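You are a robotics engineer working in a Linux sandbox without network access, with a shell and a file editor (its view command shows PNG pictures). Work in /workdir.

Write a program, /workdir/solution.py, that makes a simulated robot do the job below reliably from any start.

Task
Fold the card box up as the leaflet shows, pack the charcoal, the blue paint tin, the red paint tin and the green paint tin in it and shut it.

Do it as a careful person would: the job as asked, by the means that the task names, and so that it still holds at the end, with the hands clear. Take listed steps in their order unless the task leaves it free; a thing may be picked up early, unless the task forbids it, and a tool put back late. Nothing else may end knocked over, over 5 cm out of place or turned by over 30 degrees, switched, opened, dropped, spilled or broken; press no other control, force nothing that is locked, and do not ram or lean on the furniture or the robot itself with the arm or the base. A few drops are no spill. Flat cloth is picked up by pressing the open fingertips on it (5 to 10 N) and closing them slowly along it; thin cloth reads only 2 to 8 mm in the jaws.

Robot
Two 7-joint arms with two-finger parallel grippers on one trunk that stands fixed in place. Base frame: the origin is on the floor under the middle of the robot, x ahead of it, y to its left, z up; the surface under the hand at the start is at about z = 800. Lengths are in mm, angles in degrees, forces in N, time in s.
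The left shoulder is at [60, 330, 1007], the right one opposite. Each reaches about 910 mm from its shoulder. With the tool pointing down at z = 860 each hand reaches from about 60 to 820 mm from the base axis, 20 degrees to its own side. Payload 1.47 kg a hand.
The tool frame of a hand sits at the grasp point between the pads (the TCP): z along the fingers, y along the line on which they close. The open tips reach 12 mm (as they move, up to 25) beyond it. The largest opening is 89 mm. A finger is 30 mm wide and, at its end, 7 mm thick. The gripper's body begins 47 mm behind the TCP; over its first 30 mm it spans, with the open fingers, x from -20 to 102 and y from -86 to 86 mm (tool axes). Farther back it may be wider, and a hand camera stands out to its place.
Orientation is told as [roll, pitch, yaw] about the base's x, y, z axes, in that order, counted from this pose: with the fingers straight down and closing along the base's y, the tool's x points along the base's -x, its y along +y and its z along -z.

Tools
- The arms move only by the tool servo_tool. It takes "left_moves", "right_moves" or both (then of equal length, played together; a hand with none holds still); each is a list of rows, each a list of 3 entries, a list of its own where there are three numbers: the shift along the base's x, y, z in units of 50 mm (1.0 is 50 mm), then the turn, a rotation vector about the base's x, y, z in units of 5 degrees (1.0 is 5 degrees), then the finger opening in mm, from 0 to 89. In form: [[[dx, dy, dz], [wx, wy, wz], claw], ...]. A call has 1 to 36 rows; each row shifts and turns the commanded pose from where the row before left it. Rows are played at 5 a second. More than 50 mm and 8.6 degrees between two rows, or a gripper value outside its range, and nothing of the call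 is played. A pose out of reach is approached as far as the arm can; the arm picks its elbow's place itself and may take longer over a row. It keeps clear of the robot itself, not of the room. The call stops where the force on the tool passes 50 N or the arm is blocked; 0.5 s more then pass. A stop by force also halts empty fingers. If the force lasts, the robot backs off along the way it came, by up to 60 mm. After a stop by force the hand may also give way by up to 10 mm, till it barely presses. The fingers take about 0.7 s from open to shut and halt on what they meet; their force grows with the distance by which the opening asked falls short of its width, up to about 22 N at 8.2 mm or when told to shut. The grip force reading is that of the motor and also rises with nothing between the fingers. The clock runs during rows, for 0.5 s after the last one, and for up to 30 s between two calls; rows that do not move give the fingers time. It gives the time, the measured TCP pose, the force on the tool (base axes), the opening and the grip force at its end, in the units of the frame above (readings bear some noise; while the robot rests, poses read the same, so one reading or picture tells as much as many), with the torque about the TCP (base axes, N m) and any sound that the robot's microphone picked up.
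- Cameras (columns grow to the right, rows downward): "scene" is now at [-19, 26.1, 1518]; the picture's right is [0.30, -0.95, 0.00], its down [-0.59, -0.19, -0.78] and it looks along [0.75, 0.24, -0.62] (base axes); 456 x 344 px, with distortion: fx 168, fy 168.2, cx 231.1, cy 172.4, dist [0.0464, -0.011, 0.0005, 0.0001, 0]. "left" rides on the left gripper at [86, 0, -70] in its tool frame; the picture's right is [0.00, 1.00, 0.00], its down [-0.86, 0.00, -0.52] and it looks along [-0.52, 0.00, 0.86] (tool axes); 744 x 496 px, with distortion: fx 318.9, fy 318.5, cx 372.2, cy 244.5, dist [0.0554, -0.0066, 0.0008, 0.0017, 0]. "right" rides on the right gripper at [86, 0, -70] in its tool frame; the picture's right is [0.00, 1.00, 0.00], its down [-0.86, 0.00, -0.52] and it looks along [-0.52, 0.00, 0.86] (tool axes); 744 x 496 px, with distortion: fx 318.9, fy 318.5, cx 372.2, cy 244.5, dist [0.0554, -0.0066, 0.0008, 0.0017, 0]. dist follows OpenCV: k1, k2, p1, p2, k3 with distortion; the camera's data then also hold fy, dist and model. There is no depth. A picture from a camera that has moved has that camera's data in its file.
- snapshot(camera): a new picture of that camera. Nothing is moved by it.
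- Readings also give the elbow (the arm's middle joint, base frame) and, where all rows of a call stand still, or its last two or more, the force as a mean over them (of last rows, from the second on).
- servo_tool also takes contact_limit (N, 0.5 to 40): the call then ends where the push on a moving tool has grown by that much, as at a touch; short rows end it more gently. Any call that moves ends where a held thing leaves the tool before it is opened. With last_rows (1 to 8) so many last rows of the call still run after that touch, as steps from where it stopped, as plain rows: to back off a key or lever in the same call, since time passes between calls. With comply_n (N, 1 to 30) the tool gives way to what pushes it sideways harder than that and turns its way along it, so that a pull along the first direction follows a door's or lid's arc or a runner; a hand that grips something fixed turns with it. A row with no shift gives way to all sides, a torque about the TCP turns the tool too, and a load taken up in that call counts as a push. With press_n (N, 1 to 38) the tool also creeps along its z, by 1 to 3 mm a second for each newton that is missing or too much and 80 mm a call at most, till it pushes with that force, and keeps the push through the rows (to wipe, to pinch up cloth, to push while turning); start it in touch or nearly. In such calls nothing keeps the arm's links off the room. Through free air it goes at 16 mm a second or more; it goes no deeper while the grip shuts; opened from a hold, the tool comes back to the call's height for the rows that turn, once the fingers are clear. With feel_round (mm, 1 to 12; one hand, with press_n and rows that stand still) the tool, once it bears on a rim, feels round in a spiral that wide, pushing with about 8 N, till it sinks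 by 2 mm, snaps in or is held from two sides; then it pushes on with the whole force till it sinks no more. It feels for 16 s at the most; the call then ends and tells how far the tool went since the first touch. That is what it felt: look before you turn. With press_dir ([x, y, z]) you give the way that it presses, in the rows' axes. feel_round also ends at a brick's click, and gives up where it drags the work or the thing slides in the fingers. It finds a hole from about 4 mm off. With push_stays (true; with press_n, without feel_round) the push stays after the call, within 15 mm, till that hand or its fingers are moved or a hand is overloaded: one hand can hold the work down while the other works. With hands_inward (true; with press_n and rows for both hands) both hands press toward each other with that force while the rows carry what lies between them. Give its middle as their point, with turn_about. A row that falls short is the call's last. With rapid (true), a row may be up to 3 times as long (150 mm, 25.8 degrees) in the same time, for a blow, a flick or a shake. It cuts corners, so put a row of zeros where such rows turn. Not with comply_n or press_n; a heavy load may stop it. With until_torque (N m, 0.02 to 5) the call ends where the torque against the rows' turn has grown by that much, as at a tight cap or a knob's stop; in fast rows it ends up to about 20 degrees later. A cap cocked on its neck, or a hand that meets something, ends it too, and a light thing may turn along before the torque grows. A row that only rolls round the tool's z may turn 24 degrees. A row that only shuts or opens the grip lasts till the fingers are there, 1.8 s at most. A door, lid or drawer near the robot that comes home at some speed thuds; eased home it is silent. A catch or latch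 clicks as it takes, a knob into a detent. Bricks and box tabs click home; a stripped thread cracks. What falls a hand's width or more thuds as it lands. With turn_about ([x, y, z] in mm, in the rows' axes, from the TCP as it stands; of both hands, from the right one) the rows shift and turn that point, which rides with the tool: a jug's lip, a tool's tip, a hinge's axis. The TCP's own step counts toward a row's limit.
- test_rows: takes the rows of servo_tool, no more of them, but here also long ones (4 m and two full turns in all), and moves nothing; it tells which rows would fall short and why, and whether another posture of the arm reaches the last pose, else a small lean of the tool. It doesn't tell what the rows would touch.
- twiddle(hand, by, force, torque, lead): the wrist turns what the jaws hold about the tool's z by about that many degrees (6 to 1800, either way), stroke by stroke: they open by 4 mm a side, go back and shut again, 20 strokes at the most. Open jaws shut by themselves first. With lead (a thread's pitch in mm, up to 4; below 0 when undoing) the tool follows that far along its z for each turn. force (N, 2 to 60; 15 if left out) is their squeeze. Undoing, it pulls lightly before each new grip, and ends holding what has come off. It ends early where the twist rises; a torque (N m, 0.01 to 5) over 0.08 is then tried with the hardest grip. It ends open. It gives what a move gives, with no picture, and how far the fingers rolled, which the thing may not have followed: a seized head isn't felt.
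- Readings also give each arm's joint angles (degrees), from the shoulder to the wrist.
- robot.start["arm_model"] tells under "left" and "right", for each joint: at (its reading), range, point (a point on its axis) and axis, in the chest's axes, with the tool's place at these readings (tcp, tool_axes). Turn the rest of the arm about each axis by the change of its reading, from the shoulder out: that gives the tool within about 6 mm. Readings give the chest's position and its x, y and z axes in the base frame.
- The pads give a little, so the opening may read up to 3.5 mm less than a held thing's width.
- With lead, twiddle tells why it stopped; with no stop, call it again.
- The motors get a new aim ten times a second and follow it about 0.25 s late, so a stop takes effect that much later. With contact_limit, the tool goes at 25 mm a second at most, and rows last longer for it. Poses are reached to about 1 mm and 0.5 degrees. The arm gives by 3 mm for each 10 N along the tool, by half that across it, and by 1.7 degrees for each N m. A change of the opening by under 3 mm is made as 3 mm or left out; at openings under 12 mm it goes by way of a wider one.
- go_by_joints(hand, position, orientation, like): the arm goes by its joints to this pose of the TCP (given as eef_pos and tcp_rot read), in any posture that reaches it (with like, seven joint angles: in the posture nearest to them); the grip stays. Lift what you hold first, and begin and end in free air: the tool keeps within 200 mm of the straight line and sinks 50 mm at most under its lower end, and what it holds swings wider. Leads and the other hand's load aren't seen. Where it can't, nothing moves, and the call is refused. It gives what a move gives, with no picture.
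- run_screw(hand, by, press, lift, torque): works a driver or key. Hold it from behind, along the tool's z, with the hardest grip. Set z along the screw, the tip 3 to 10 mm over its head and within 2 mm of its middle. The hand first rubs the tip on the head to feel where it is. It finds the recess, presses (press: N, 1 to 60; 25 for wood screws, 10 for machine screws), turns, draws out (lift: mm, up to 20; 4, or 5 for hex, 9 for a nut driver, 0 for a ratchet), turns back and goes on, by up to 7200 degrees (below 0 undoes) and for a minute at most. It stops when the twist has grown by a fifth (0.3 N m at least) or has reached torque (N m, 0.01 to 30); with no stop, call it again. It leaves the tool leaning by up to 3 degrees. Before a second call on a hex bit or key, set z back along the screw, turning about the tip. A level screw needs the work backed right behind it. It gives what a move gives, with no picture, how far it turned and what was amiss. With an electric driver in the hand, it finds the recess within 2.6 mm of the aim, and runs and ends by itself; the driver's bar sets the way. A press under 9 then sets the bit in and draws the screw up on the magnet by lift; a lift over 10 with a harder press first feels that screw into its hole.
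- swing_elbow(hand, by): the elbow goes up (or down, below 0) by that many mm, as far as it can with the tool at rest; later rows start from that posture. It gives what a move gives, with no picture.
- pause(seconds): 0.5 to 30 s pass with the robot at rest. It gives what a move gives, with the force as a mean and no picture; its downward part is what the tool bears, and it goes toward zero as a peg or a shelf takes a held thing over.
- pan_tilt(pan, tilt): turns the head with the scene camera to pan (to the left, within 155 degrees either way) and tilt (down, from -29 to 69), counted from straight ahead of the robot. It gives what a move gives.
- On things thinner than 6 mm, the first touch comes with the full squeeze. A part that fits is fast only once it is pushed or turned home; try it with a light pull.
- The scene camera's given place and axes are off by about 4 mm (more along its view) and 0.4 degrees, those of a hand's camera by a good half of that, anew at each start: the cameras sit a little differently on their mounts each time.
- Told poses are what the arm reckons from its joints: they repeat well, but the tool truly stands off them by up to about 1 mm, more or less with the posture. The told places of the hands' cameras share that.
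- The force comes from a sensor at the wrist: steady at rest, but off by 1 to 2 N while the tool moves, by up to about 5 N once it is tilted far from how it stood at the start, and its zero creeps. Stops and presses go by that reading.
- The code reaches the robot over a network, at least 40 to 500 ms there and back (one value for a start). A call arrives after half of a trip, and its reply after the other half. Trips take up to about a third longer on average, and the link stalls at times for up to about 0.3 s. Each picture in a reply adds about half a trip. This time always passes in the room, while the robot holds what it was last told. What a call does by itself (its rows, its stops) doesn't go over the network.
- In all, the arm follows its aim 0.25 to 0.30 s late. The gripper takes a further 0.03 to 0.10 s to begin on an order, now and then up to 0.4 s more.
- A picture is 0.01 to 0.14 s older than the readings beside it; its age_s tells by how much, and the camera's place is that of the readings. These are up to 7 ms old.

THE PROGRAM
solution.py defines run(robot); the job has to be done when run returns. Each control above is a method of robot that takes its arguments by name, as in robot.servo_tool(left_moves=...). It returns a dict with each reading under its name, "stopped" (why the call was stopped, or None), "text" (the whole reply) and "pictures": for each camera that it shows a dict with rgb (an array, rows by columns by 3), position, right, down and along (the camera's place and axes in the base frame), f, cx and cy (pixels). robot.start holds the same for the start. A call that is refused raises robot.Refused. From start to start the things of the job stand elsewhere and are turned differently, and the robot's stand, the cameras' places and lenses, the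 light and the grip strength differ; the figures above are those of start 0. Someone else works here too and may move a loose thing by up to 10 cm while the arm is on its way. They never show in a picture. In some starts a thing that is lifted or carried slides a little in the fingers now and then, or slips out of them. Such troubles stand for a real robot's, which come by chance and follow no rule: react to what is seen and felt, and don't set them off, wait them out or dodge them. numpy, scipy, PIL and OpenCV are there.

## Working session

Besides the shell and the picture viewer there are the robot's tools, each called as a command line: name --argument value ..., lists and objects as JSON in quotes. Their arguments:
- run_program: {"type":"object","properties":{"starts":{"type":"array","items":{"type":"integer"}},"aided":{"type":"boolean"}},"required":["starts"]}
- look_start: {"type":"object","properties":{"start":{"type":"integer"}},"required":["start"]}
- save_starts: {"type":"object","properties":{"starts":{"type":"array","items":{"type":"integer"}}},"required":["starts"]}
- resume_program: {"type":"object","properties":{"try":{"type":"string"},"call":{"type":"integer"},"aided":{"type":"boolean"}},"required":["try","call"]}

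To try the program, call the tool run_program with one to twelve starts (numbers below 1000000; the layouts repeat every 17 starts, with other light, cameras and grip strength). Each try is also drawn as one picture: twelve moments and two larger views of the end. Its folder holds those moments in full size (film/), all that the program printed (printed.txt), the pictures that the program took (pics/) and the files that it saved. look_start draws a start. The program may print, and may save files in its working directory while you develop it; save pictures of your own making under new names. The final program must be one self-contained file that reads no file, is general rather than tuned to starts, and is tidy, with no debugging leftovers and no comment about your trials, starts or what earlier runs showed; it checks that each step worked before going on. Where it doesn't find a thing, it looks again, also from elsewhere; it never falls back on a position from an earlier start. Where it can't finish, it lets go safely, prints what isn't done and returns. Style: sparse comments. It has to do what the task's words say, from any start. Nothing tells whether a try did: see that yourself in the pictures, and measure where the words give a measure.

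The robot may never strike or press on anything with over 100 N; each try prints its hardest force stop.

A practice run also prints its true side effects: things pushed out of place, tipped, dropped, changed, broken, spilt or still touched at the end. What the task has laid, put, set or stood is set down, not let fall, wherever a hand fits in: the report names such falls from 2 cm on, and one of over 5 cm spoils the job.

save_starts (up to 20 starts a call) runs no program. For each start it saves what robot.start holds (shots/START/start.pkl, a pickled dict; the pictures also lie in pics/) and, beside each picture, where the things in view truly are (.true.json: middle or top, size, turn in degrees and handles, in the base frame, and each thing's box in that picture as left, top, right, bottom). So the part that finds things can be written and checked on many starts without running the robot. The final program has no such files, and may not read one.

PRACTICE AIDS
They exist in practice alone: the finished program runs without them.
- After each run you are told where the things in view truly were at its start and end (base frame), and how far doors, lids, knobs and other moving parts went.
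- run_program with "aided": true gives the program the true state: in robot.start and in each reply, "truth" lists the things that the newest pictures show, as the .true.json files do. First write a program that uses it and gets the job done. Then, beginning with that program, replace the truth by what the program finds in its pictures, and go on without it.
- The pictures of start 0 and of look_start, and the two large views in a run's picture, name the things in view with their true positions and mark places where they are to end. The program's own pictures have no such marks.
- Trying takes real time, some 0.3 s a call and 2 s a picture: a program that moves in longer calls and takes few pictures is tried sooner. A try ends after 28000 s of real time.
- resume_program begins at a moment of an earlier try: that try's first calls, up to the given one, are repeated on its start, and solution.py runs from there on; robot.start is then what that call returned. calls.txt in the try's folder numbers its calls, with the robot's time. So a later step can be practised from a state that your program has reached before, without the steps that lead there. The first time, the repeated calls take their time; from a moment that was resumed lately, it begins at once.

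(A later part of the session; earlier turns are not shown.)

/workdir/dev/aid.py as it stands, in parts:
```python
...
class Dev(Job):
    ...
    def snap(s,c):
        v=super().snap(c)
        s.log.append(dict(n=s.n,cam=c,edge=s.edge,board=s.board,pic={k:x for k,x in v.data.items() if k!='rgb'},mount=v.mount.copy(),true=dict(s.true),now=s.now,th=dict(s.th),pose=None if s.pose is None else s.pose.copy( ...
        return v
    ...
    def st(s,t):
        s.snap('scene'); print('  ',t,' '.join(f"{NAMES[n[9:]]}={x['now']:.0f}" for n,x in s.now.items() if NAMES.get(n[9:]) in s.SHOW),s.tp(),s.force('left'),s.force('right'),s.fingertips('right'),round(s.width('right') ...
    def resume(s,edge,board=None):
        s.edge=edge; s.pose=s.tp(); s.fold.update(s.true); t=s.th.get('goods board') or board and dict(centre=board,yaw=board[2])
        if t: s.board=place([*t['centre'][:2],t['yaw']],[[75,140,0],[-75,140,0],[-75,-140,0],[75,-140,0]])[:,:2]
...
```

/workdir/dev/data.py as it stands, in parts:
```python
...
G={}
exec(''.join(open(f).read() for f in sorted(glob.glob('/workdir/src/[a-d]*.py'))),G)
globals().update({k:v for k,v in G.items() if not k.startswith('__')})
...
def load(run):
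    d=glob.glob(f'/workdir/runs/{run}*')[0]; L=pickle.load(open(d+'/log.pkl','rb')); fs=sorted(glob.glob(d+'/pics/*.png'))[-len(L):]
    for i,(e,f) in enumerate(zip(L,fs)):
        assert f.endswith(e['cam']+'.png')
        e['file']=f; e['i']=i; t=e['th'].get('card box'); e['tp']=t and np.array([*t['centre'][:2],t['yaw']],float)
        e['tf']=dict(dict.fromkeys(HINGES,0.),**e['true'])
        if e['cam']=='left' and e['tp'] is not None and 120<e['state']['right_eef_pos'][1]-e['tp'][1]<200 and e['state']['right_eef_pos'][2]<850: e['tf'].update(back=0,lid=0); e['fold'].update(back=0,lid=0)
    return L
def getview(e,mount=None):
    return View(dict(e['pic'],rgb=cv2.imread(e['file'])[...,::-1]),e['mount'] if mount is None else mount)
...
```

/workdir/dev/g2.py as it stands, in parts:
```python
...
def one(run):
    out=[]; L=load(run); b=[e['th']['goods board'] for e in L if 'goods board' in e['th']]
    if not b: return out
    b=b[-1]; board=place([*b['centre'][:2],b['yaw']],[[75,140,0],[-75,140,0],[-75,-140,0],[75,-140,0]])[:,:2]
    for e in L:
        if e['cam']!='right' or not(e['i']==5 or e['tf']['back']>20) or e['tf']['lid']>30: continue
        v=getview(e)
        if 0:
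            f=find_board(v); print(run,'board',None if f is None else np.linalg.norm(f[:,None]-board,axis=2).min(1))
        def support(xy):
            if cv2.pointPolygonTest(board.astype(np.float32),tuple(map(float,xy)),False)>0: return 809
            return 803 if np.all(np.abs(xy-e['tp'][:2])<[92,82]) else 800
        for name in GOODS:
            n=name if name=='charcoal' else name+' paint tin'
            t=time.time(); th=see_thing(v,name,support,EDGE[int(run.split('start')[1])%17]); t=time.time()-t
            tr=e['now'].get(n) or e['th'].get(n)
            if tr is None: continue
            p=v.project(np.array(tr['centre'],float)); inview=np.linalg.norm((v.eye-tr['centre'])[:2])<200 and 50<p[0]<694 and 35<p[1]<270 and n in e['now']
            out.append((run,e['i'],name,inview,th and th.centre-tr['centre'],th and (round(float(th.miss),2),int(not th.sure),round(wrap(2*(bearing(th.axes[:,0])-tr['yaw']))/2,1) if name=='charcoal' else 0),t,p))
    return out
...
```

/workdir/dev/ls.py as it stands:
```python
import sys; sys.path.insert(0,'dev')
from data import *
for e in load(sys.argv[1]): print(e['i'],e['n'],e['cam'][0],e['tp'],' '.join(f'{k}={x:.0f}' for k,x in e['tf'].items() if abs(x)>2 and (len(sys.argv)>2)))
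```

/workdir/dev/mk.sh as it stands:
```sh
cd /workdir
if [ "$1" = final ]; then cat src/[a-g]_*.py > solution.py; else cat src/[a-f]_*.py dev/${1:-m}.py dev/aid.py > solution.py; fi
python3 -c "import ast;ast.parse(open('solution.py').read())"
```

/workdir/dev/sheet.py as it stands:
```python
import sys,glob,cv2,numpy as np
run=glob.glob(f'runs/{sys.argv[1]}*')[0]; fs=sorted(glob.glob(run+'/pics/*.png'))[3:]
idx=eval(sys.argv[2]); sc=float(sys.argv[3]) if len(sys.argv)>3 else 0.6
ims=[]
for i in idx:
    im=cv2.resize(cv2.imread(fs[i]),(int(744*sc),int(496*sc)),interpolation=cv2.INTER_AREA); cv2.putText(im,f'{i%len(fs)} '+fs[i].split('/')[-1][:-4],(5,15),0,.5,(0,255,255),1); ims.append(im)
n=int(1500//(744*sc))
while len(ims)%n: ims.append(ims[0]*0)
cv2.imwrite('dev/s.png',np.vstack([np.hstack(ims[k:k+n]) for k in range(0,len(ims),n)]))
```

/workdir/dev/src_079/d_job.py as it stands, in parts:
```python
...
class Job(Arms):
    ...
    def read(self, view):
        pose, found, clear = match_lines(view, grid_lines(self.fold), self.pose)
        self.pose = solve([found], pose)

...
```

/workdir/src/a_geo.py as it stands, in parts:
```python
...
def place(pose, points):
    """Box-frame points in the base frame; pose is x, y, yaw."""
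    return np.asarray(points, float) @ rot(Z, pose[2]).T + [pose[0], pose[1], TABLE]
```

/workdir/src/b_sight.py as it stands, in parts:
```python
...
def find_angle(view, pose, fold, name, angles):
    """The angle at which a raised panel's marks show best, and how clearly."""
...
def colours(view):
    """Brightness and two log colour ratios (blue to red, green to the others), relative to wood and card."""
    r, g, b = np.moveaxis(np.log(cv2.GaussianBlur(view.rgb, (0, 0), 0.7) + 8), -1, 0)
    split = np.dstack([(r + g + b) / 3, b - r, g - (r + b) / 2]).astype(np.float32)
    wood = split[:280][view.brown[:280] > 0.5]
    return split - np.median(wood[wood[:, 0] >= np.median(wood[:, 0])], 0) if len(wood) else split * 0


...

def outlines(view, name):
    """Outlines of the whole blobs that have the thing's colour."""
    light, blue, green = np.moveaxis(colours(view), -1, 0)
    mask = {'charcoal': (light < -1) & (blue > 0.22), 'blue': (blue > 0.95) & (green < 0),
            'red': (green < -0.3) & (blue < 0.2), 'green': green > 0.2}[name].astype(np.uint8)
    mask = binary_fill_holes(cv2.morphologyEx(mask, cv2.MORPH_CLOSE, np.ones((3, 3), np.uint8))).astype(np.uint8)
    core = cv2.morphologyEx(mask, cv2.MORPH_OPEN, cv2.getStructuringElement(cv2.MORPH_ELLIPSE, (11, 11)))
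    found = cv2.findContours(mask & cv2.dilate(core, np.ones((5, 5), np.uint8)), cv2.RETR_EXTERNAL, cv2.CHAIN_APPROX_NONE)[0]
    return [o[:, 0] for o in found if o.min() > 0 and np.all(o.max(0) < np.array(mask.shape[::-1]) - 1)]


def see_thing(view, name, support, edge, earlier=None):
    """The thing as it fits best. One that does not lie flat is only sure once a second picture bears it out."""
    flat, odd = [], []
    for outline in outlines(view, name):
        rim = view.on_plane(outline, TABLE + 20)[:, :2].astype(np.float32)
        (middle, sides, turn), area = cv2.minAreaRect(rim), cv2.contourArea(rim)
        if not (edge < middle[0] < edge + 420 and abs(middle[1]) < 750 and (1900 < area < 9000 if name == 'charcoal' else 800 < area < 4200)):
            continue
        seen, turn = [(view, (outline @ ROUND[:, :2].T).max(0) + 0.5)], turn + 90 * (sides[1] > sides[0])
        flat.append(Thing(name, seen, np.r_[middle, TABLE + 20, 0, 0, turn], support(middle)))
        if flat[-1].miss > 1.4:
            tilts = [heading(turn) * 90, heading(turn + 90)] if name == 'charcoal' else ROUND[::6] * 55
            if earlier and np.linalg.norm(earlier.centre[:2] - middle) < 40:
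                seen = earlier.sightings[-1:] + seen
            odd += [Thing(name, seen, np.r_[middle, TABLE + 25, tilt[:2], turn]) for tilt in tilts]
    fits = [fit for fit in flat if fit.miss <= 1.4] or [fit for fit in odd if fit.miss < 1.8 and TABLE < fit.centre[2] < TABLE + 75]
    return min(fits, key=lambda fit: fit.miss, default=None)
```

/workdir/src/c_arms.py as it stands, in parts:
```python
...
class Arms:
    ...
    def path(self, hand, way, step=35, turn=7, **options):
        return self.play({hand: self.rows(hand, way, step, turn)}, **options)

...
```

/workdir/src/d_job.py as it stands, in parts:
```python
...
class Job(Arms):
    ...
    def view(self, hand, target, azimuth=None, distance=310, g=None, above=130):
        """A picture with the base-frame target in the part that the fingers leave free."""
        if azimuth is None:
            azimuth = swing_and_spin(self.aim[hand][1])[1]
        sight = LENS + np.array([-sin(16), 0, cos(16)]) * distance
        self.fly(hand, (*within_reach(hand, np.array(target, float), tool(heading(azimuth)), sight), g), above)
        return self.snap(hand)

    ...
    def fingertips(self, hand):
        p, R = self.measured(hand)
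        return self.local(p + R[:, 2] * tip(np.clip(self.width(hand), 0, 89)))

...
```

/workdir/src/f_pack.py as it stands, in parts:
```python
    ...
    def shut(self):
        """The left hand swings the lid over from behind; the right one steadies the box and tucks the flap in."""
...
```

run_program --starts '[2,9,14]' --aided true

```text
start 2: the program ran to its end; ended at 1136 s after 461 calls; force stops 0; side effects: none; picture: runs/080_start2/film.png
truly, at the start (base frame, mm): card box middle [548.0, 306.0, 801.0], turned 18.0 degrees; charcoal middle [481.0, -64.0, 819.0], turned -102.0 degrees; card box inside top [547.0, 308.0, 803.0], turned 18.0 degrees; blue paint tin middle [684.0, -81.0, 819.0], turned -115.0 degrees; red paint tin middle [606.0, -133.0, 819.0], turned -100.0 degrees; green paint tin middle [564.0, -50.0, 819.0], turned -85.0 degrees; goods board middle [578.0, -90.0, 804.0], turned -105.0 degrees; card box left side middle [436.0, 270.0, 801.0], turned to 0.0 degrees (shut 90.0, open 0.0); card box left back ear middle [403.0, 371.0, 801.0], turned to 0.0 degrees (shut 90.0, open 0.0); card box back wall middle [514.0, 408.0, 801.0], turned to -0.0 degrees (shut 90.0, open 0.0); card box left front ear middle [470.0, 168.0, 801.0], turned to -0.0 degrees (shut 90.0, open 0.0); card box front wall middle [581.0, 204.0, 801.0], turned to -0.0 degrees (shut 90.0, open 0.0); card box left lid wing middle [380.0, 475.0, 801.0], turned to 0.0 degrees (shut 90.0, open 0.0); card box wall top middle [590.0, 177.0, 801.0], turned to -0.0 degrees (shut 90.0, open 0.0); card box lid middle [482.0, 505.0, 801.0], turned to 0.0 degrees (shut 90.0, open 0.0); card box right side middle [659.0, 343.0, 801.0], turned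 to 0.0 degrees (shut 90.0, open 0.0)
truly, at the end (base frame, mm): card box middle [473.0, 119.0, 801.0], turned -1.0 degrees; card box lid middle [473.0, 126.0, 852.0], turned to 92.6 degrees (shut 90.0, open 0.0); card box wall top middle [471.0, 41.0, 853.0], turned to 83.2 degrees (shut 90.0, open 0.0); card box lid flap middle [471.0, 49.0, 831.0], turned to 87.1 degrees (shut 90.0, open 0.0); card box right lid wing middle [560.0, 121.0, 833.0], turned to 87.9 degrees (shut 90.0, open 0.0); card box inner wall middle [471.0, 44.0, 828.0], turned to 96.0 degrees (shut 90.0, open 0.0); card box front wall middle [471.0, 37.0, 827.0], turned to 89.5 degrees (shut 90.0, open 0.0); card box left lid wing middle [385.0, 125.0, 833.0], turned to 88.2 degrees (shut 90.0, open 0.0); card box right side middle [564.0, 117.0, 827.0], turned to 89.6 degrees (shut 90.0, open 0.0); card box back wall middle [475.0, 202.0, 827.0], turned to 87.5 degrees (shut 90.0, open 0.0); card box right front ear middle [533.0, 39.0, 827.0], turned to 89.6 degrees (shut 90.0, open 0.0); card box left side middle [381.0, 121.0, 827.0], turned to 89.8 degrees (shut 90.0, open 0.0); card box right back ear middle [538.0, 196.0, 827.0], turned to 89.4 degrees (shut 90.0, open 0.0); tube tray middle [410.0, -500.0, 815.0], turned 90.0 degrees; goods board middle [578.0, -90.0, 804.0], turned -105.0 degrees; rinsing jar middle [670.0, -320.0, 850.0], turned 90.0 degrees
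truly, parts that move: card box left side turns from 90 (shut) to 0 (open) degrees: 0 at the start, 0 to 156.8 on the way, 89.8 at the end; card box left back ear turns from 90 (shut) to 0 (open) degrees: 0 at the start, -65.5 to 143.6 on the way, 90 at the end; card box back wall turns from 90 (shut) to 0 (open) degrees: -0 at the start, -0 to 90.5 on the way, 87.5 at the end; card box left front ear turns from 90 (shut) to 0 (open) degrees: -0 at the start, -65.5 to 148.5 on the way, 89.6 at the end; card box front wall turns from 90 (shut) to 0 (open) degrees: -0 at the start, -0.1 to 90.6 on the way, 89.5 at the end; card box left lid wing turns from 90 (shut) to 0 (open) degrees: 0 at the start, 0 to 148.6 on the way, 88.2 at the end; card box wall top turns from 90 (shut) to 0 (open) degrees: -0 at the start, -0.1 to 85 on the way, 83.2 at the end; card box lid turns from 90 (shut) to 0 (open) degrees: 0 at the start, -2.1 to 92.6 on the way, 92.6 at the end
339  842s raise_lid  FALSE [472. 117.   0.] err [-0.2 -1.4 -1. ] back=39 lid=-2
350  875s raise_lid  FALSE [471. 118.  -1.] err [-0.1 -1.6 -0.3] 
461 1136s shut  [473. 119.  -1.] err [-0.8  0.2 -0.7] ear-+=90 back=88 lid=93 ear++=90 flap=87 wing+=88

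start 9: the program ran to its end; ended at 1004 s after 447 calls; force stops 0; side effects: none; picture: runs/080_start9/film.png
truly, at the start (base frame, mm): card box middle [588.0, 171.0, 801.0], turned 10.0 degrees; charcoal middle [653.0, -161.0, 819.0], turned 162.0 degrees; card box inside top [588.0, 173.0, 803.0], turned 10.0 degrees; blue paint tin middle [612.0, -360.0, 819.0], turned 149.0 degrees; red paint tin middle [570.0, -277.0, 819.0], turned 164.0 degrees; green paint tin middle [657.0, -245.0, 819.0], turned 179.0 degrees; card box left side middle [473.0, 150.0, 801.0], turned to 0.0 degrees (shut 90.0, open 0.0); card box left front ear middle [492.0, 44.0, 801.0], turned to -0.0 degrees (shut 90.0, open 0.0); card box left back ear middle [454.0, 255.0, 801.0], turned to 0.0 degrees (shut 90.0, open 0.0); goods board middle [616.0, -254.0, 804.0], turned 159.0 degrees; card box front wall middle [607.0, 65.0, 801.0], turned to -0.0 degrees (shut 90.0, open 0.0); card box wall top middle [613.0, 37.0, 801.0], turned to -0.0 degrees (shut 90.0, open 0.0); card box back wall middle [570.0, 276.0, 801.0], turned to -0.0 degrees (shut 90.0, open 0.0); card box left lid wing middle [446.0, 361.0, 801.0], turned to 0.0 degrees (shut 90.0, open 0.0); card box inner wall middle [618.0, 9.0, 801.0], turned to -0.0 degrees (shut 90.0, open 0.0)
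truly, at the end (base frame, mm): card box middle [539.0, 35.0, 801.0], turned -2.0 degrees; charcoal middle [540.0, 78.0, 813.0], turned 178.0 degrees; card box inside top [539.0, 37.0, 803.0], turned -2.0 degrees; blue paint tin middle [593.0, 11.0, 813.0], turned 149.0 degrees; red paint tin middle [538.0, 12.0, 813.0], turned 155.0 degrees; green paint tin middle [482.0, 15.0, 813.0], turned 169.0 degrees; card box lid flap middle [545.0, 218.0, 984.0], turned to 71.1 degrees (shut 90.0, open 0.0); card box right lid wing middle [633.0, 175.0, 915.0], turned to 84.3 degrees (shut 90.0, open 0.0); card box lid middle [545.0, 193.0, 902.0], turned to 17.2 degrees (shut 90.0, open 0.0); card box left lid wing middle [456.0, 181.0, 915.0], turned to 86.9 degrees (shut 90.0, open 0.0); card box wall top middle [537.0, -43.0, 853.0], turned to 87.4 degrees (shut 90.0, open 0.0); card box right back ear middle [605.0, 112.0, 827.0], turned to 88.0 degrees (shut 90.0, open 0.0); card box left back ear middle [479.0, 116.0, 827.0], turned to 88.4 degrees (shut 90.0, open 0.0); card box right side middle [631.0, 32.0, 827.0], turned to 90.2 degrees (shut 90.0, open 0.0); card box back wall middle [543.0, 136.0, 819.0], turned to 42.4 degrees (shut 90.0, open 0.0); card box inner wall middle [537.0, -39.0, 828.0], turned to 91.8 degrees (shut 90.0, open 0.0)
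truly, parts that move: card box left side turns from 90 (shut) to 0 (open) degrees: 0 at the start, 0 to 156.8 on the way, 90 at the end; card box left front ear turns from 90 (shut) to 0 (open) degrees: -0 at the start, -65.4 to 147.5 on the way, 89.6 at the end; card box left back ear turns from 90 (shut) to 0 (open) degrees: 0 at the start, -65.3 to 149.2 on the way, 88.4 at the end; card box front wall turns from 90 (shut) to 0 (open) degrees: -0 at the start, -0.1 to 90.5 on the way, 89.4 at the end; card box wall top turns from 90 (shut) to 0 (open) degrees: -0 at the start, -0 to 97.4 on the way, 87.4 at the end; card box back wall turns from 90 (shut) to 0 (open) degrees: -0 at the start, -0 to 90.7 on the way, 42.4 at the end; card box left lid wing turns from 90 (shut) to 0 (open) degrees: 0 at the start, 0 to 146.8 on the way, 86.9 at the end; card box inner wall turns from 90 (shut) to 0 (open) degrees: -0 at the start, -3.5 to 109.3 on the way, 91.8 at the end
   STOPPED: stopped in row 20 (left hand): the held thing left the tool; the commanded pose is now the measure   STOPPED: stopped in row 4 (right hand): the held thing left the tool; the commanded pose is now the measure   STOPPED: stopped in row 6 (right hand): the held thing left the tool; the commanded pose is now the measure    raise Failed('it did not work')
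<run_path>.Failed: it did not work

start 14: the program ran to its end; ended at 1047 s after 406 calls; force stops 2, the hardest at 69 N; side effects: none; picture: runs/080_start14/film.png
truly, at the start (base frame, mm): card box middle [544.0, 253.0, 801.0], turned -15.0 degrees; charcoal middle [702.0, 4.0, 819.0], turned 137.0 degrees; card box inside top [544.0, 254.0, 803.0], turned -15.0 degrees; blue paint tin middle [583.0, -160.0, 819.0], turned 124.0 degrees; red paint tin middle [578.0, -67.0, 819.0], turned 139.0 degrees; green paint tin middle [672.0, -74.0, 819.0], turned 154.0 degrees; card box left front ear middle [402.0, 180.0, 801.0], turned to -0.0 degrees (shut 90.0, open 0.0); card box front wall middle [515.0, 149.0, 801.0], turned to -0.0 degrees (shut 90.0, open 0.0); card box wall top middle [508.0, 122.0, 801.0], turned to -0.0 degrees (shut 90.0, open 0.0); card box inner wall middle [500.0, 94.0, 801.0], turned to -0.0 degrees (shut 90.0, open 0.0); card box left side middle [431.0, 284.0, 801.0], turned to 0.0 degrees (shut 90.0, open 0.0); card box right front ear middle [628.0, 118.0, 801.0], turned to -0.0 degrees (shut 90.0, open 0.0); card box left back ear middle [460.0, 387.0, 801.0], turned to 0.0 degrees (shut 90.0, open 0.0); card box right side middle [657.0, 222.0, 801.0], turned to 0.0 degrees (shut 90.0, open 0.0); card box back wall middle [572.0, 356.0, 801.0], turned to -0.0 degrees (shut 90.0, open 0.0); card box right back ear middle [685.0, 325.0, 801.0], turned to 0.0 degrees (shut 90.0, open 0.0)
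truly, at the end (base frame, mm): card box middle [483.0, 102.0, 801.0], turned -1.0 degrees; charcoal middle [483.0, 145.0, 813.0], turned 179.0 degrees; card box inside top [483.0, 104.0, 803.0], turned -1.0 degrees; blue paint tin middle [538.0, 79.0, 813.0], turned 104.0 degrees; red paint tin middle [481.0, 8.0, 824.0], turned 179.0 degrees; green paint tin middle [672.0, -74.0, 819.0], turned 154.0 degrees; card box wall top middle [482.0, 24.0, 853.0], turned to 85.2 degrees (shut 90.0, open 0.0); card box inner wall middle [482.0, 28.0, 828.0], turned to 93.9 degrees (shut 90.0, open 0.0); card box front wall middle [482.0, 20.0, 827.0], turned to 89.5 degrees (shut 90.0, open 0.0); card box right lid wing middle [575.0, 271.0, 900.0], turned to 86.0 degrees (shut 90.0, open 0.0); card box lid flap middle [487.0, 333.0, 952.0], turned to 71.3 degrees (shut 90.0, open 0.0); card box lid middle [487.0, 282.0, 883.0], turned to 1.2 degrees (shut 90.0, open 0.0); card box right front ear middle [544.0, 23.0, 827.0], turned to 89.6 degrees (shut 90.0, open 0.0); card box left lid wing middle [398.0, 274.0, 900.0], turned to 85.9 degrees (shut 90.0, open 0.0); card box right back ear middle [548.0, 181.0, 827.0], turned to 87.0 degrees (shut 90.0, open 0.0); card box right side middle [575.0, 101.0, 827.0], turned to 89.9 degrees (shut 90.0, open 0.0)
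truly, parts that move: card box left front ear turns from 90 (shut) to 0 (open) degrees: -0 at the start, -65.3 to 149.5 on the way, 89.6 at the end; card box front wall turns from 90 (shut) to 0 (open) degrees: -0 at the start, -0.1 to 90.6 on the way, 89.5 at the end; card box wall top turns from 90 (shut) to 0 (open) degrees: -0 at the start, -0 to 87.6 on the way, 85.2 at the end; card box inner wall turns from 90 (shut) to 0 (open) degrees: -0 at the start, -0 to 109.8 on the way, 93.9 at the end; card box left side turns from 90 (shut) to 0 (open) degrees: 0 at the start, 0 to 156.8 on the way, 89.9 at the end; card box right front ear turns from 90 (shut) to 0 (open) degrees: -0 at the start, -31.9 to 152.3 on the way, 89.6 at the end; card box left back ear turns from 90 (shut) to 0 (open) degrees: 0 at the start, -65.3 to 146.2 on the way, 86.6 at the end; card box right side turns from 90 (shut) to 0 (open) degrees: 0 at the start, 0 to 147.8 on the way, 89.9 at the end
   !! 400 right hand out of reach, approached as far as the arm can: row 5 (row 5: the arm would meet the othe   !! 401 right hand out of reach, approached as far as the arm can: row 1 (row 1: the arm would meet the othe   STOPPED: stopped in row 4 (left hand): the force on the tool passed its limit at 50 N (the readings are fro   STOPPED: stopped in row 6 (right hand): the force on the tool passed its limit at 69 N (the readings are fr    r=f(s,*a,**k); s.say(name+' '+' '.join(str(x) for x in a[:2] if isinstance(x,(str,int)))+(f' -> {r:.1f}' i
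```

```bash
cd /workdir; cat > dev/tr.sh <<'E'
cut -c1-${3:-140} /workdir/runs/$1*/trace.txt | sed -n "${2:-1,\$}p"
E
sh dev/tr.sh 080_start2
```

```text
 10   24s calibrate left [548. 306.  18.] err [-1.2  1.7 -0. ] 
 16   37s survey  [548. 306.  18.] err [-1.2  1.7 -0. ] 
 32   72s slide  [504. 251.   0.] err [-0.7  1.5 -0.5] 
 40   86s slide  [492. 246.  -1.] err [-1.2  1.5  0.2] 
 47  100s calibrate right [492. 246.  -1.] err [-0.2 -0.7  0.3] 
 66  144s crack left -> -4.5 [497. 248.  -1.] err [-3.9  1.5  0.3] side-=27
      asked side- 93.0 true 92.8
 76  169s fold_side side- [498. 248.  -1.] err [-0.8  1.2 -0.4] side-=93 ear-+=-35 ear--=-35
 86  189s slide  [446. 239.  -4.] err [-0.7  1.2  0.1] 
104  231s crack left -> -1.5 [447. 241.  -3.] err [ 0.5  1.5 -0.9] side+=28
      asked side+ 75.0 true 75.9
114  256s fold_side side+ [447. 241.  -3.] err [-0.5  2.  -0.7] side+=76 ear+-=-18 ear++=-18
      asked ear-+ 85.0 true 85.0
122  285s fold_ear ear-+ [447. 241.  -3.] err [-0.3  1.8 -0.7] side-=90 ear-+=85
      asked ear++ 86.0 true 86.3
131  316s fold_ear ear++ [448. 241.  -3.] err [-1.3  1.8 -0.7] side+=87 ear++=86
      asked ear+- 85.0 true 85.4
148  368s fold_ear ear+- [443. 240.  -2.] err [-0.9  1.9 -0.6] ear+-=85
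      asked ear-- 89.0 true 88.0
165  417s fold_ear ear-- [441. 237.  -2.] err [ 1.  -0.5 -0.4] ear--=88
175  441s crack right -> -3.2 [442. 238.  -2.] err [ 0.  -1.5 -0.4] top=4 inner=25
187  475s raise_front  [442. 239.  -2.] err [ 0.9 -0.5 -0.3] front=35 top=25 inner=14
   !! 197 heard: click, click
207  518s roll_front  [442. 238.  -3.] err [ 0.5 -0.7  0.5] ear--=90 front=90 top=85 side+=90 inner=94 ear+-=90
220  544s draw_tray  [475. 117.   0.] err [ 0.  -0.4  0.1] 
238  585s crack left -> -1.5 [476. 119.   0.] err [-1.4  1.8 -0.1] flap=32
257  634s raise_back  [475. 116.   0.] err [-0.8  1.7  0.1] back=2 flap=50
275  675s crack left -> -0.9 [472. 112.   0.] err [-2.   2.  -0.1] wing-=26
      asked wing- 86.0 true 88.3
284  698s fold_wing wing- [472. 112.   0.] err [-1.2  2.6 -0.3] wing-=88
294  723s crack left -> 0.8 [472. 113.   0.] err [-1.2  1.6 -0.3] wing+=28
      asked wing+ 86.0 true 86.3
303  747s fold_wing wing+ [472. 113.   0.] err [-1.5  1.8 -0.4] wing+=86
      asked flap 74.0 true 72.6
311  771s fold_flap  [472. 113.   0.] err [-2.3  1.3 -0.6] flap=73
324  794s draw_tray  [471. 116.   0.] err [ 0.4 -0.  -0.5] back=4 top=83 inner=96
      asked back 0 true 39.2
339  842s raise_lid  FALSE [472. 117.   0.] err [-0.2 -1.4 -1. ] back=39 lid=-2
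      asked back 0 true 38.2
350  875s raise_lid  FALSE [471. 118.  -1.] err [-0.1 -1.6 -0.3] 
      asked back 38.0 true 38.1
361  909s raise_lid  [471. 118.  -1.] err [ 0.5 -0.4 -0.4] 
      see charcoal (array([  28. , -177.1,   36.3]), False, False, 1.1) [14.1  3.9 17.3] 0
      see charcoal (array([  14.3, -182.3,   19. ]), True, True, 0.6) [ 0.2 -1.   0. ] 0
      see charcoal None None 0
      see charcoal (array([  16.7, -177.2,   25.9]), False, False, 1.2) [2.8 4.1 6.9] 0
      see charcoal (array([  14.4, -182.3,   19. ]), True, True, 0.5) [ 0.4 -1.   0. ] 0
      held 35.3 13.2 0
      see charcoal (array([-0.6, 44.6, 13. ]), True, True, 0.4) [-0.4 -0.1  0. ] 0
383  953s pack charcoal [471. 118.  -1.] err [ 0.1 -0.8 -0.4] 
      see blue None None 0
      see blue None None 0
      see blue None None 0
      see blue None None 0
      see blue None None 0
      see blue (array([ 215.9, -194.3,   19.5]), True, True, 0.6) [-1.9 -1.4  0.5] 0
      see blue (array([ 218.3, -194.2,   19.5]), True, True, 0.3) [ 0.4 -1.4  0.5] 0
      held 47.9 16.1 0
      see blue (array([ 54.7, -22. ,  13.5]), True, True, 0.4) [ 0.6 -1.3  0.5] 0
409 1002s pack blue [471. 118.  -1.] err [ 0.4 -0.9 -0.4] 
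      see red (array([ 141.6, -247.2,   19.5]), True, True, 0.3) [ 0.8 -0.6  0.5] 0
      held 47.9 15.7 0
      see red (array([ -0.8, -21.5,  13.5]), True, True, 0.5) [ 0.1 -1.   0.5] 0
423 1029s pack red [471. 118.  -1.] err [ 0.4 -0.5 -0.4] 
      see green (array([  97.2, -165.7,   19.5]), True, True, 0.3) [ 0.5 -0.6  0.5] 0
      held 47.9 15.4 0
      see green (array([-56.4, -22.1,  13.5]), True, True, 0.6) [-0.4 -0.6  0.5] 0
437 1056s pack green [471. 118.  -1.] err [ 0.6 -0.9 -0.4] 
461 1136s shut  [473. 119.  -1.] err [-0.8  0.2 -0.7] ear-+=90 back=88 lid=93 ear++=90 flap=87 wing+=88
{'left': array([-1.1,  1.6,  0.8, -0.2, -0.1, -0. ]), 'right': array([ 0.3,  1.5,  1.6, -0. , -0.5, -0.1])}
```

```bash
cd /workdir; sh dev/tr.sh 080_start9 '22,$' 170 | grep -v "^  File\|^    [a-z~]"; echo; sh dev/tr.sh 080_start14 '42,$' 210 | grep -v "^    [a-z~]"
```

```text
179  415s crack right -> -2.3 [526. 168.   2.] err [ 0.1 -1.4 -0.3] top=18 inner=7
191  447s raise_front  [526. 168.   2.] err [ 0.3 -0.  -0.2] front=35 top=32 inner=4
   STOPPED: stopped in row 4 (right hand): the held thing left the tool; the commanded pose is now the measured 
   STOPPED: stopped in row 6 (right hand): the held thing left the tool; the commanded pose is now the measured 
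   !! 201 heard: click, click
213  488s roll_front  [526. 167.   2.] err [ 0.2  0.8 -0.4] ear--=90 front=89 top=88 inner=91 side+=90 ear+-=90
226  511s draw_tray  [575.  49.   0.] err [-0.2  0.7  0.3] 
245  548s crack left -> -0.8 [577.  51.   0.] err [-1.4  1.   0.3] flap=31
264  594s raise_back  [576.  48.   1.] err [-1.2  0.5 -0.5] back=2 flap=51
283  632s crack left -> -1.4 [573.  46.   0.] err [-1.6  1.8  0.5] wing-=24
      asked wing- 85.0 true 86.9
292  654s fold_wing wing- [573.  46.   0.] err [-0.8  1.8  0.1] wing-=87
301  676s crack left -> 0.7 [573.  46.   0.] err [-0.8  1.8  0.1] wing+=28
      asked wing+ 85.0 true 85.8
310  698s fold_wing wing+ [573.  46.   0.] err [-1.   1.7  0.1] wing+=86
      asked flap 72.0 true 70.6
318  718s fold_flap  [573.  46.   0.] err [-1.6  1.4 -0.3] flap=71
331  737s draw_tray  [529.  51.   0.] err [-0.   0.  -0.2] back=4
      asked back 38.0 true 38.7
346  783s raise_lid  [529.  51.   0.] err [-0.8  0.2 -0.3] back=39
      see charcoal (array([ 125.2, -212.7,   19. ]), True, True, 0.4) [-0.6 -1.1  0. ] 0
      see charcoal (array([ 125.2, -212.3,   19. ]), True, True, 0.3) [-0.6 -0.6  0. ] 0
      held 35.3 15.7 0
      see charcoal (array([-0.1, 44.2, 13. ]), True, True, 0.7) [-0.3  0.7  0. ] 0
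362  810s pack charcoal [529.  51.   0.] err [-0.5  0.5 -0.3] 
      see blue (array([  85.6, -411.9,   19.5]), True, True, 0.3) [-0.3 -0.9  0.5] 0
      held 48.1 16.5 0
      see blue (array([ 55.8, -21.2,  13.5]), True, True, 0.4) [-0.1  0.1  0.5] 0
376  836s pack blue [529.  51.   0.] err [-0.8  0.6 -0.3] 
      see red (array([  43.3, -328.8,   19.5]), True, True, 0.3) [-0.4 -0.5  0.5] 0
      held 48.1 16.3 0
      see red (array([  0.2, -22.1,  13.5]), True, True, 0.6) [-0.7 -0.5  0.5] 0
390  860s pack red [529.  51.   0.] err [-0.7  0.7 -0.5] 
      see green (array([ 131.6, -295.5,   19.5]), True, True, 0.3) [0.4 0.1 0.5] 0
      held 48.1 16.4 0
      see green (array([-56.1, -21.1,  13.5]), True, True, 0.6) [-0.9 -0.5  0.5] 0
404  885s pack green [529.  51.   0.] err [-0.6  0.3 -0.3] 
shut the lid: a wing does not go in
shut the lid: a wing does not go in
shut the lid: a wing does not go in
Traceback (most recent call last):
<run_path>.Failed: it did not work
447 1004s end [539.  35.  -2.] err [-1.3  0.5  0.1] back=42 lid=17

      see charcoal None None 0
      see charcoal None None 0
      see charcoal None None 0
      see charcoal (array([221.3, -93.4,  19. ]), True, True, 0.4) [ 0.4 -2.1  0. ] 0
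      see charcoal (array([221. , -93.4,  19. ]), True, True, 0.3) [ 0. -2.  0.] 0
      held 35.1 15.6 18
      see charcoal (array([-1.2, 43.5, 13. ]), True, True, 0.7) [ 0.1 -0.9  0. ] 0
367  965s pack charcoal [483. 102.  -1.] err [ 0.2 -1.4 -0.4] 
      see blue (array([ 106. , -259.2,   19.5]), True, True, 0.3) [-0.4 -1.2  0.5] 0
      held 48.5 16.7 0
      see blue (array([ 55.1, -23.2,  13.5]), True, True, 0.4) [-0.1 -2.1  0.5] 0
381  994s pack blue [483. 102.  -1.] err [ 0.4 -1.4 -0.5] 
      see red (array([  99.8, -166.3,   19.5]), True, True, 0.3) [ 0.9 -1.2  0.5] 0
pack the red paint tin: something is in the way
      see red (array([  98.9, -224.1,   19.5]), True, True, 0.5) [-0.5 -2.   0.5] 0
      see red (array([  99.3, -223.9,   19.5]), True, True, 0.3) [-0.1 -1.8  0.5] 0
      held 48.1 16.5 0
   !! 400 right hand out of reach, approached as far as the arm can: row 5 (row 5: the arm would meet the other arm; short by 13.0 mm and 0.0 degrees)
   !! 401 right hand out of reach, approached as far as the arm can: row 1 (row 1: the arm would meet the other arm; short by 9.0 mm and 0.0 degrees)
   STOPPED: stopped in row 4 (left hand): the force on the tool passed its limit at 50 N (the readings are from 
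pack the red paint tin: stopped in row 4 (left hand): the force on the tool passed its limit at 50 N (the readings are from after the stop); the commanded pose is now the measured one
   STOPPED: stopped in row 6 (right hand): the force on the tool passed its limit at 69 N (the readings are from
Traceback (most recent call last):
  File "solution.py", line 1203, in step
  File "solution.py", line 1308, in g
  File "solution.py", line 1147, in pack
  File "solution.py", line 1299, in put
  File "solution.py", line 1131, in put
  File "solution.py", line 1138, in set_down
  File "solution.py", line 522, in shift
  File "solution.py", line 515, in path
  File "solution.py", line 511, in play
<run_path>.Blocked: stopped in row 4 (left hand): the force on the tool passed its limit at 50 N (the readings are from after the stop); the commanded pose is now the measured one

During handling of the above exception, another exception occurred:

Traceback (most recent call last):
  File "solution.py", line 1314, in run
  File "solution.py", line 1259, in main
  File "solution.py", line 1207, in step
  File "solution.py", line 1227, in back_off
  File "solution.py", line 753, in let_go
  File "solution.py", line 515, in path
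  File "solution.py", line 511, in play
<run_path>.Blocked: stopped in row 6 (right hand): the force on the tool passed its limit at 69 N (the readings are from after the stop) (hand on the other arm); the commanded pose is now the measured one
406 1047s end [483. 102.  -1.] err [ 0.7 -0.2 -0.1] 
```

```bash
cd /workdir; python3 dev/ls.py 080_start2 | awk '$2>330 && $2<400 {printf "%s:%s%s ", $1,$2,$3}'; python3 - <<'E'
import sys; sys.path.insert(0,'dev')
from data import *
L=load('080_start2'); idx=[e['i'] for e in L if 330<e['n']<400]; print(idx)
import subprocess; subprocess.run(['python3','dev/sheet.py','080_start2',str([idx[k] for k in (0,3,5,6,9,10,11,12,13)]),'0.66'])
E
```

```text
35:339r 36:350r 37:361r 38:363r 39:365r 40:367r 41:369r 42:371r 43:383r 44:385r 45:387r 46:389r 47:391r 48:393r 49:395r 50:397r [35, 36, 37, 38, 39, 40, 41, 42, 43, 44, 45, 46, 47, 48, 49, 50]
```

View /workdir/dev/s.png

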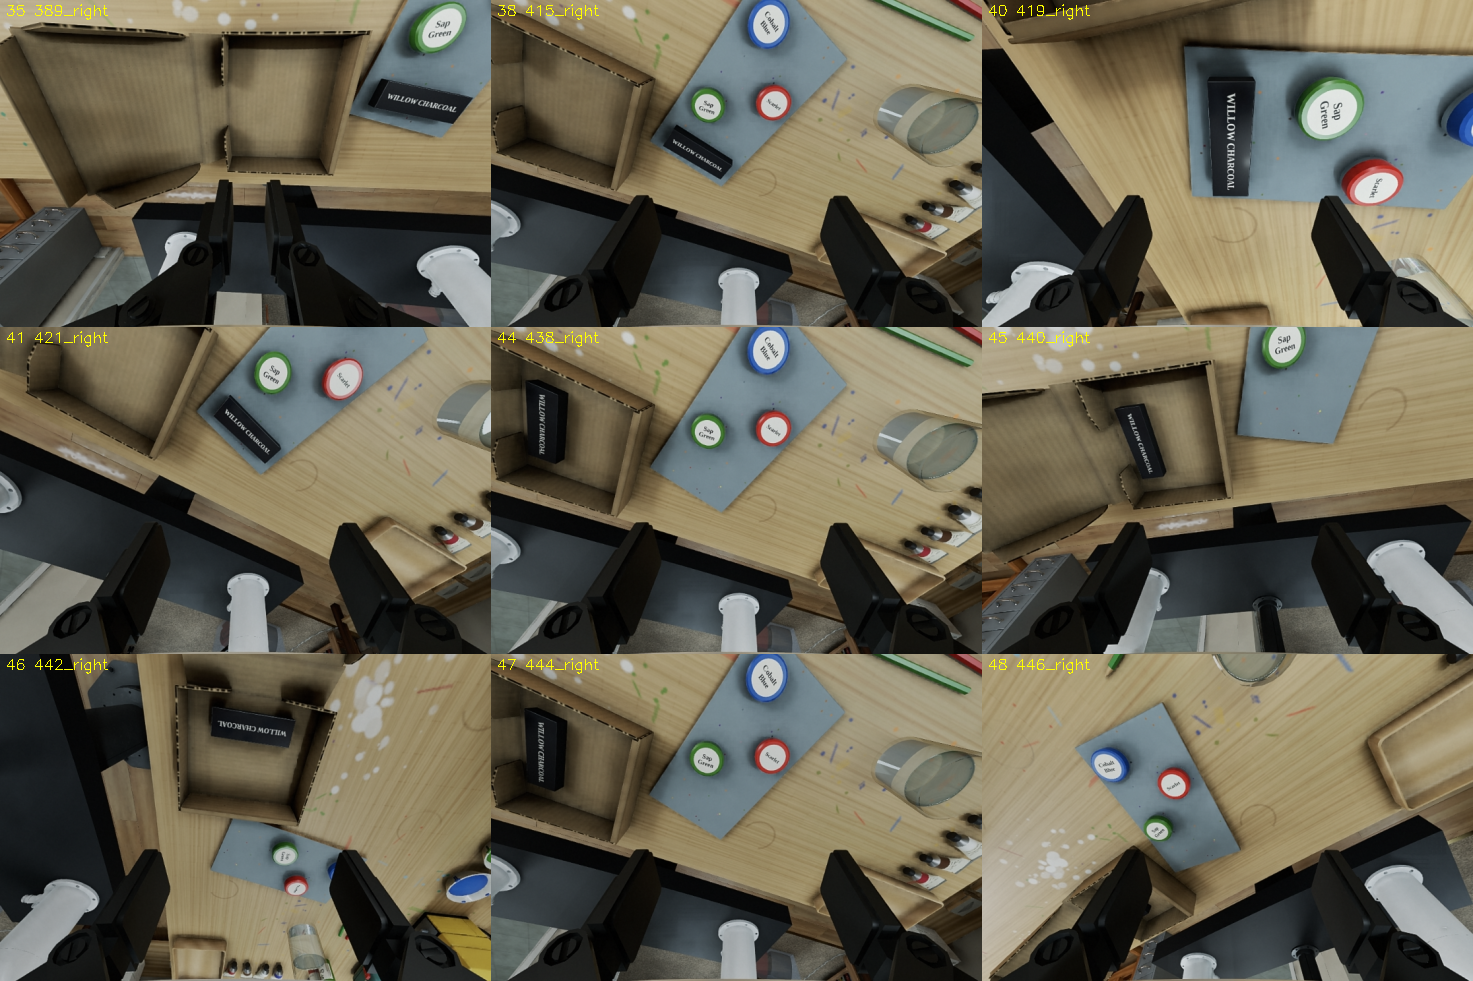

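```bash
cd /workdir; python3 - <<'E'
def edit(p,*pairs):
    p='/workdir/src/'+p; s=open(p).read()
    for a,b in pairs:
        assert s.count(a)==1,(p,a,s.count(a)); s=s.replace(a,b)
    open(p,'w').write(s)
s=open('/workdir/src/b_sight.py').read()
old=s[s.index('def outlines('):s.index('def see_thing(')]
edit('b_sight.py',(old,'''def outlines(view, name):
    """Outlines of the whole blobs that have the thing's colour, at several strictnesses."""
    light, blue, green = np.moveaxis(colours(view), -1, 0)
    masks = {'charcoal': [(light < dark) & (blue > 0.22) for dark in (-0.9, -1.2, -1.5)],
             'blue': [(blue > least) & (green < 0) for least in (0.9, 1.15)],
             'red': [(green < -least) & (blue < 0.2) for least in (0.22, 0.35)],
             'green': [green > least for least in (0.16, 0.26)]}
    for mask in masks[name]:
        mask = binary_fill_holes(cv2.morphologyEx(mask.astype(np.uint8), cv2.MORPH_CLOSE, np.ones((3, 3), np.uint8))).astype(np.uint8)
        core = cv2.morphologyEx(mask, cv2.MORPH_OPEN, cv2.getStructuringElement(cv2.MORPH_ELLIPSE, (11, 11)))
        for outline in cv2.findContours(mask & cv2.dilate(core, np.ones((5, 5), np.uint8)), cv2.RETR_EXTERNAL, cv2.CHAIN_APPROX_NONE)[0]:
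            if outline.min() > 0 and np.all(outline.max(0) < np.array(mask.shape[::-1]) - 1):
                yield outline[:, 0]


'''),("""        if flat[-1].miss > 1.4:
            tilts""","""        if flat[-1].miss > 1.4:
            tilts"""))
E
sed -i "s/np.linalg.norm((v.eye-tr\['centre'\])\[:2\])<200 and 50<p\[0\]<694 and 35<p\[1\]/np.linalg.norm((v.eye-tr['centre'])[:2])<200 and 90<p[0]<654 and 60<p[1]/" dev/g2.py; python3 dev/g2.py 080_start2 080_start9 080_start14 079_start1 079_start7 059_start3 | grep -v " False \|start[0-9]* 5 "
cat > dev/v8.py <<'E'
import sys; sys.path.insert(0,'dev')
from data import *
for run in ('080_start2','080_start9','080_start14','079_start1','079_start7','079_start10','059_start3'):
    out=[]
    for e in load(run):
        if e['cam']=='right' and e['tf']['flap']>60 and e['tf']['lid']<20 and len(out)<4:
            v=getview(e); a,c=find_angle(v,e['tp'],dict(e['fold'],lid=0),'back',np.arange(0,70,1.)); out.append(f"{e['tf']['back']:.0f}:{a:.0f}({c:.2f})")
    print(run,*out)
E
python3 dev/v8.py
```

```text
080_start2 4:4(0.70) 4:3(0.53) 39:36(0.50) 38:35(0.63)
080_start9 4:5(0.61) 4:4(0.65) 39:37(0.78) 39:0(0.00)
080_start14 3:41(0.38) 3:3(0.45) 39:41(0.64) 39:39(0.23)
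079_start1 4:4(0.70) 4:29(0.56) 38:37(0.65) 38:61(0.41)
079_start7 4:4(0.73) 4:28(0.54) 39:40(0.63) 39:53(0.06)
079_start10 4:22(0.33) 4:30(0.49) 38:40(0.77) 38:0(0.00)
059_start3 4:4(0.69) 4:4(0.64) 38:36(0.83) 38:37(0.40)multiprocessing.pool.RemoteTraceback: 
"""
Traceback (most recent call last):
  File "/workdir/dev/g2.py", line 18, in one
    for name in GOODS:
                ^^^^^
NameError: name 'GOODS' is not defined
"""

The above exception was the direct cause of the following exception:

Traceback (most recent call last):
  File "/workdir/dev/g2.py", line 26, in <module>
    with Pool(2) as P: R=sum(P.map(one,sys.argv[1:] or ['059_start3','059_start6','059_start8','059_start10','079_start1','079_start7','079_start10']),[])
                             ~~~~~^^^^^^^^^^^^^^^^^^^^^^^^^^^^^^^^^^^^^^^^^^^^^^^^^^^^^^^^^^^^^^^^^^^^^^^^^^^^^^^^^^^^^^^^^^^^^^^^^^^^^^^^^^^^^^^^^^^^
NameError: name 'GOODS' is not defined
```

```bash
cd /workdir; cat > dev/t1.py <<'E'
TRACE=[]
def main(s):
    s.snap('scene'); s.resume(420); s.pose=np.array([528.4,51.3,-0.5]); s.SHOW=('flap','lid','back','wing+','wing-','ear++','ear-+','side+','side-')
    old=s.path
    def path(hand,way,*a,**k):
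        if 'contact_limit' in k:
            s.st('pre')
            for i in range(0,len(way),2):
                r=old(hand,way[i:i+2],*a,**k); s.st(f'{i}'); print('       L',s.fingertips('left'))
                if r: s.view('right',place(s.pose,[0,50,60]),0,280,above=200); return r
        else: return old(hand,way,*a,**k)
    s.path=path
    s.shut()
E
sh dev/mk.sh t1; sed -n 400,412p runs/080_start9/calls.txt | cut -c1-120
```

```text
400 881.0 s servo_tool
401 882.2 s servo_tool
402 883.6 s servo_tool
403 885.0 s servo_tool
404 885.0 s snapshot
405 889.1 s servo_tool
406 891.3 s servo_tool
407 894.9 s servo_tool
408 895.7 s servo_tool
409 899.4 s servo_tool
410 903.0 s servo_tool
411 905.4 s servo_tool
412 909.9 s pause
```

resume_program --try "080_start9" --call 404 --aided true

```text
start 9: the program ran to its end; ended at 930 s after 27 calls; force stops 1, the hardest at 53 N; side effects: paint parcel front is still touched; paint parcel lid is still touched; picture: runs/081_start9/film.png
truly, at the start (base frame, mm): card box middle [588.0, 171.0, 801.0], turned 10.0 degrees; charcoal middle [653.0, -161.0, 819.0], turned 162.0 degrees; card box inside top [588.0, 173.0, 803.0], turned 10.0 degrees; blue paint tin middle [612.0, -360.0, 819.0], turned 149.0 degrees; red paint tin middle [570.0, -277.0, 819.0], turned 164.0 degrees; green paint tin middle [657.0, -245.0, 819.0], turned 179.0 degrees; card box left side middle [473.0, 150.0, 801.0], turned to 0.0 degrees (shut 90.0, open 0.0); card box left front ear middle [492.0, 44.0, 801.0], turned to -0.0 degrees (shut 90.0, open 0.0); card box left back ear middle [454.0, 255.0, 801.0], turned to 0.0 degrees (shut 90.0, open 0.0); goods board middle [616.0, -254.0, 804.0], turned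 159.0 degrees; card box front wall middle [607.0, 65.0, 801.0], turned to -0.0 degrees (shut 90.0, open 0.0); card box wall top middle [613.0, 37.0, 801.0], turned to -0.0 degrees (shut 90.0, open 0.0); card box back wall middle [570.0, 276.0, 801.0], turned to -0.0 degrees (shut 90.0, open 0.0); card box left lid wing middle [446.0, 361.0, 801.0], turned to 0.0 degrees (shut 90.0, open 0.0); card box inner wall middle [618.0, 9.0, 801.0], turned to -0.0 degrees (shut 90.0, open 0.0)
truly, at the end (base frame, mm): card box middle [550.0, 18.0, 801.0], turned -7.0 degrees; charcoal middle [551.0, 41.0, 813.0], turned 173.0 degrees; card box inside top [550.0, 20.0, 803.0], turned -7.0 degrees; blue paint tin middle [601.0, -9.0, 813.0], turned 145.0 degrees; red paint tin middle [546.0, -3.0, 813.0], turned 151.0 degrees; green paint tin middle [490.0, 4.0, 813.0], turned 164.0 degrees; card box wall top middle [541.0, -59.0, 853.0], turned to 87.3 degrees (shut 90.0, open 0.0); card box front wall middle [541.0, -62.0, 827.0], turned to 90.5 degrees (shut 90.0, open 0.0); card box lid middle [554.0, 51.0, 912.0], turned to 38.4 degrees (shut 90.0, open 0.0); card box inner wall middle [541.0, -55.0, 828.0], turned to 91.9 degrees (shut 90.0, open 0.0); card box right front ear middle [603.0, -66.0, 827.0], turned to 90.0 degrees (shut 90.0, open 0.0); card box left front ear middle [479.0, -52.0, 827.0], turned to 90.0 degrees (shut 90.0, open 0.0); card box back wall middle [559.0, 99.0, 827.0], turned to 90.8 degrees (shut 90.0, open 0.0); card box left lid wing middle [464.0, 44.0, 902.0], turned to 86.9 degrees (shut 90.0, open 0.0); card box left back ear middle [496.0, 99.0, 827.0], turned to 98.5 degrees (shut 90.0, open 0.0); card box right back ear middle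 [621.0, 85.0, 827.0], turned to 98.4 degrees (shut 90.0, open 0.0)
truly, parts that move: card box left side turns from 90 (shut) to 0 (open) degrees: 0 at the start, 0 to 156.8 on the way, 90 at the end; card box left front ear turns from 90 (shut) to 0 (open) degrees: -0 at the start, -65.4 to 147.5 on the way, 90 at the end; card box left back ear turns from 90 (shut) to 0 (open) degrees: 0 at the start, -65.3 to 149.2 on the way, 98.5 at the end; card box front wall turns from 90 (shut) to 0 (open) degrees: -0 at the start, -0.1 to 90.6 on the way, 90.5 at the end; card box wall top turns from 90 (shut) to 0 (open) degrees: -0 at the start, -0 to 97.4 on the way, 87.3 at the end; card box back wall turns from 90 (shut) to 0 (open) degrees: -0 at the start, -0 to 91.2 on the way, 90.8 at the end; card box left lid wing turns from 90 (shut) to 0 (open) degrees: 0 at the start, 0 to 146.8 on the way, 86.9 at the end; card box inner wall turns from 90 (shut) to 0 (open) degrees: -0 at the start, -3.5 to 109.3 on the way, 91.9 at the end
   STOPPED: stopped in row 4 (right hand): the held thing left the tool; the commanded pose is now the measure   STOPPED: stopped in row 7 (left hand): the force on the tool passed its limit at 53 N (the readings are fro
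```

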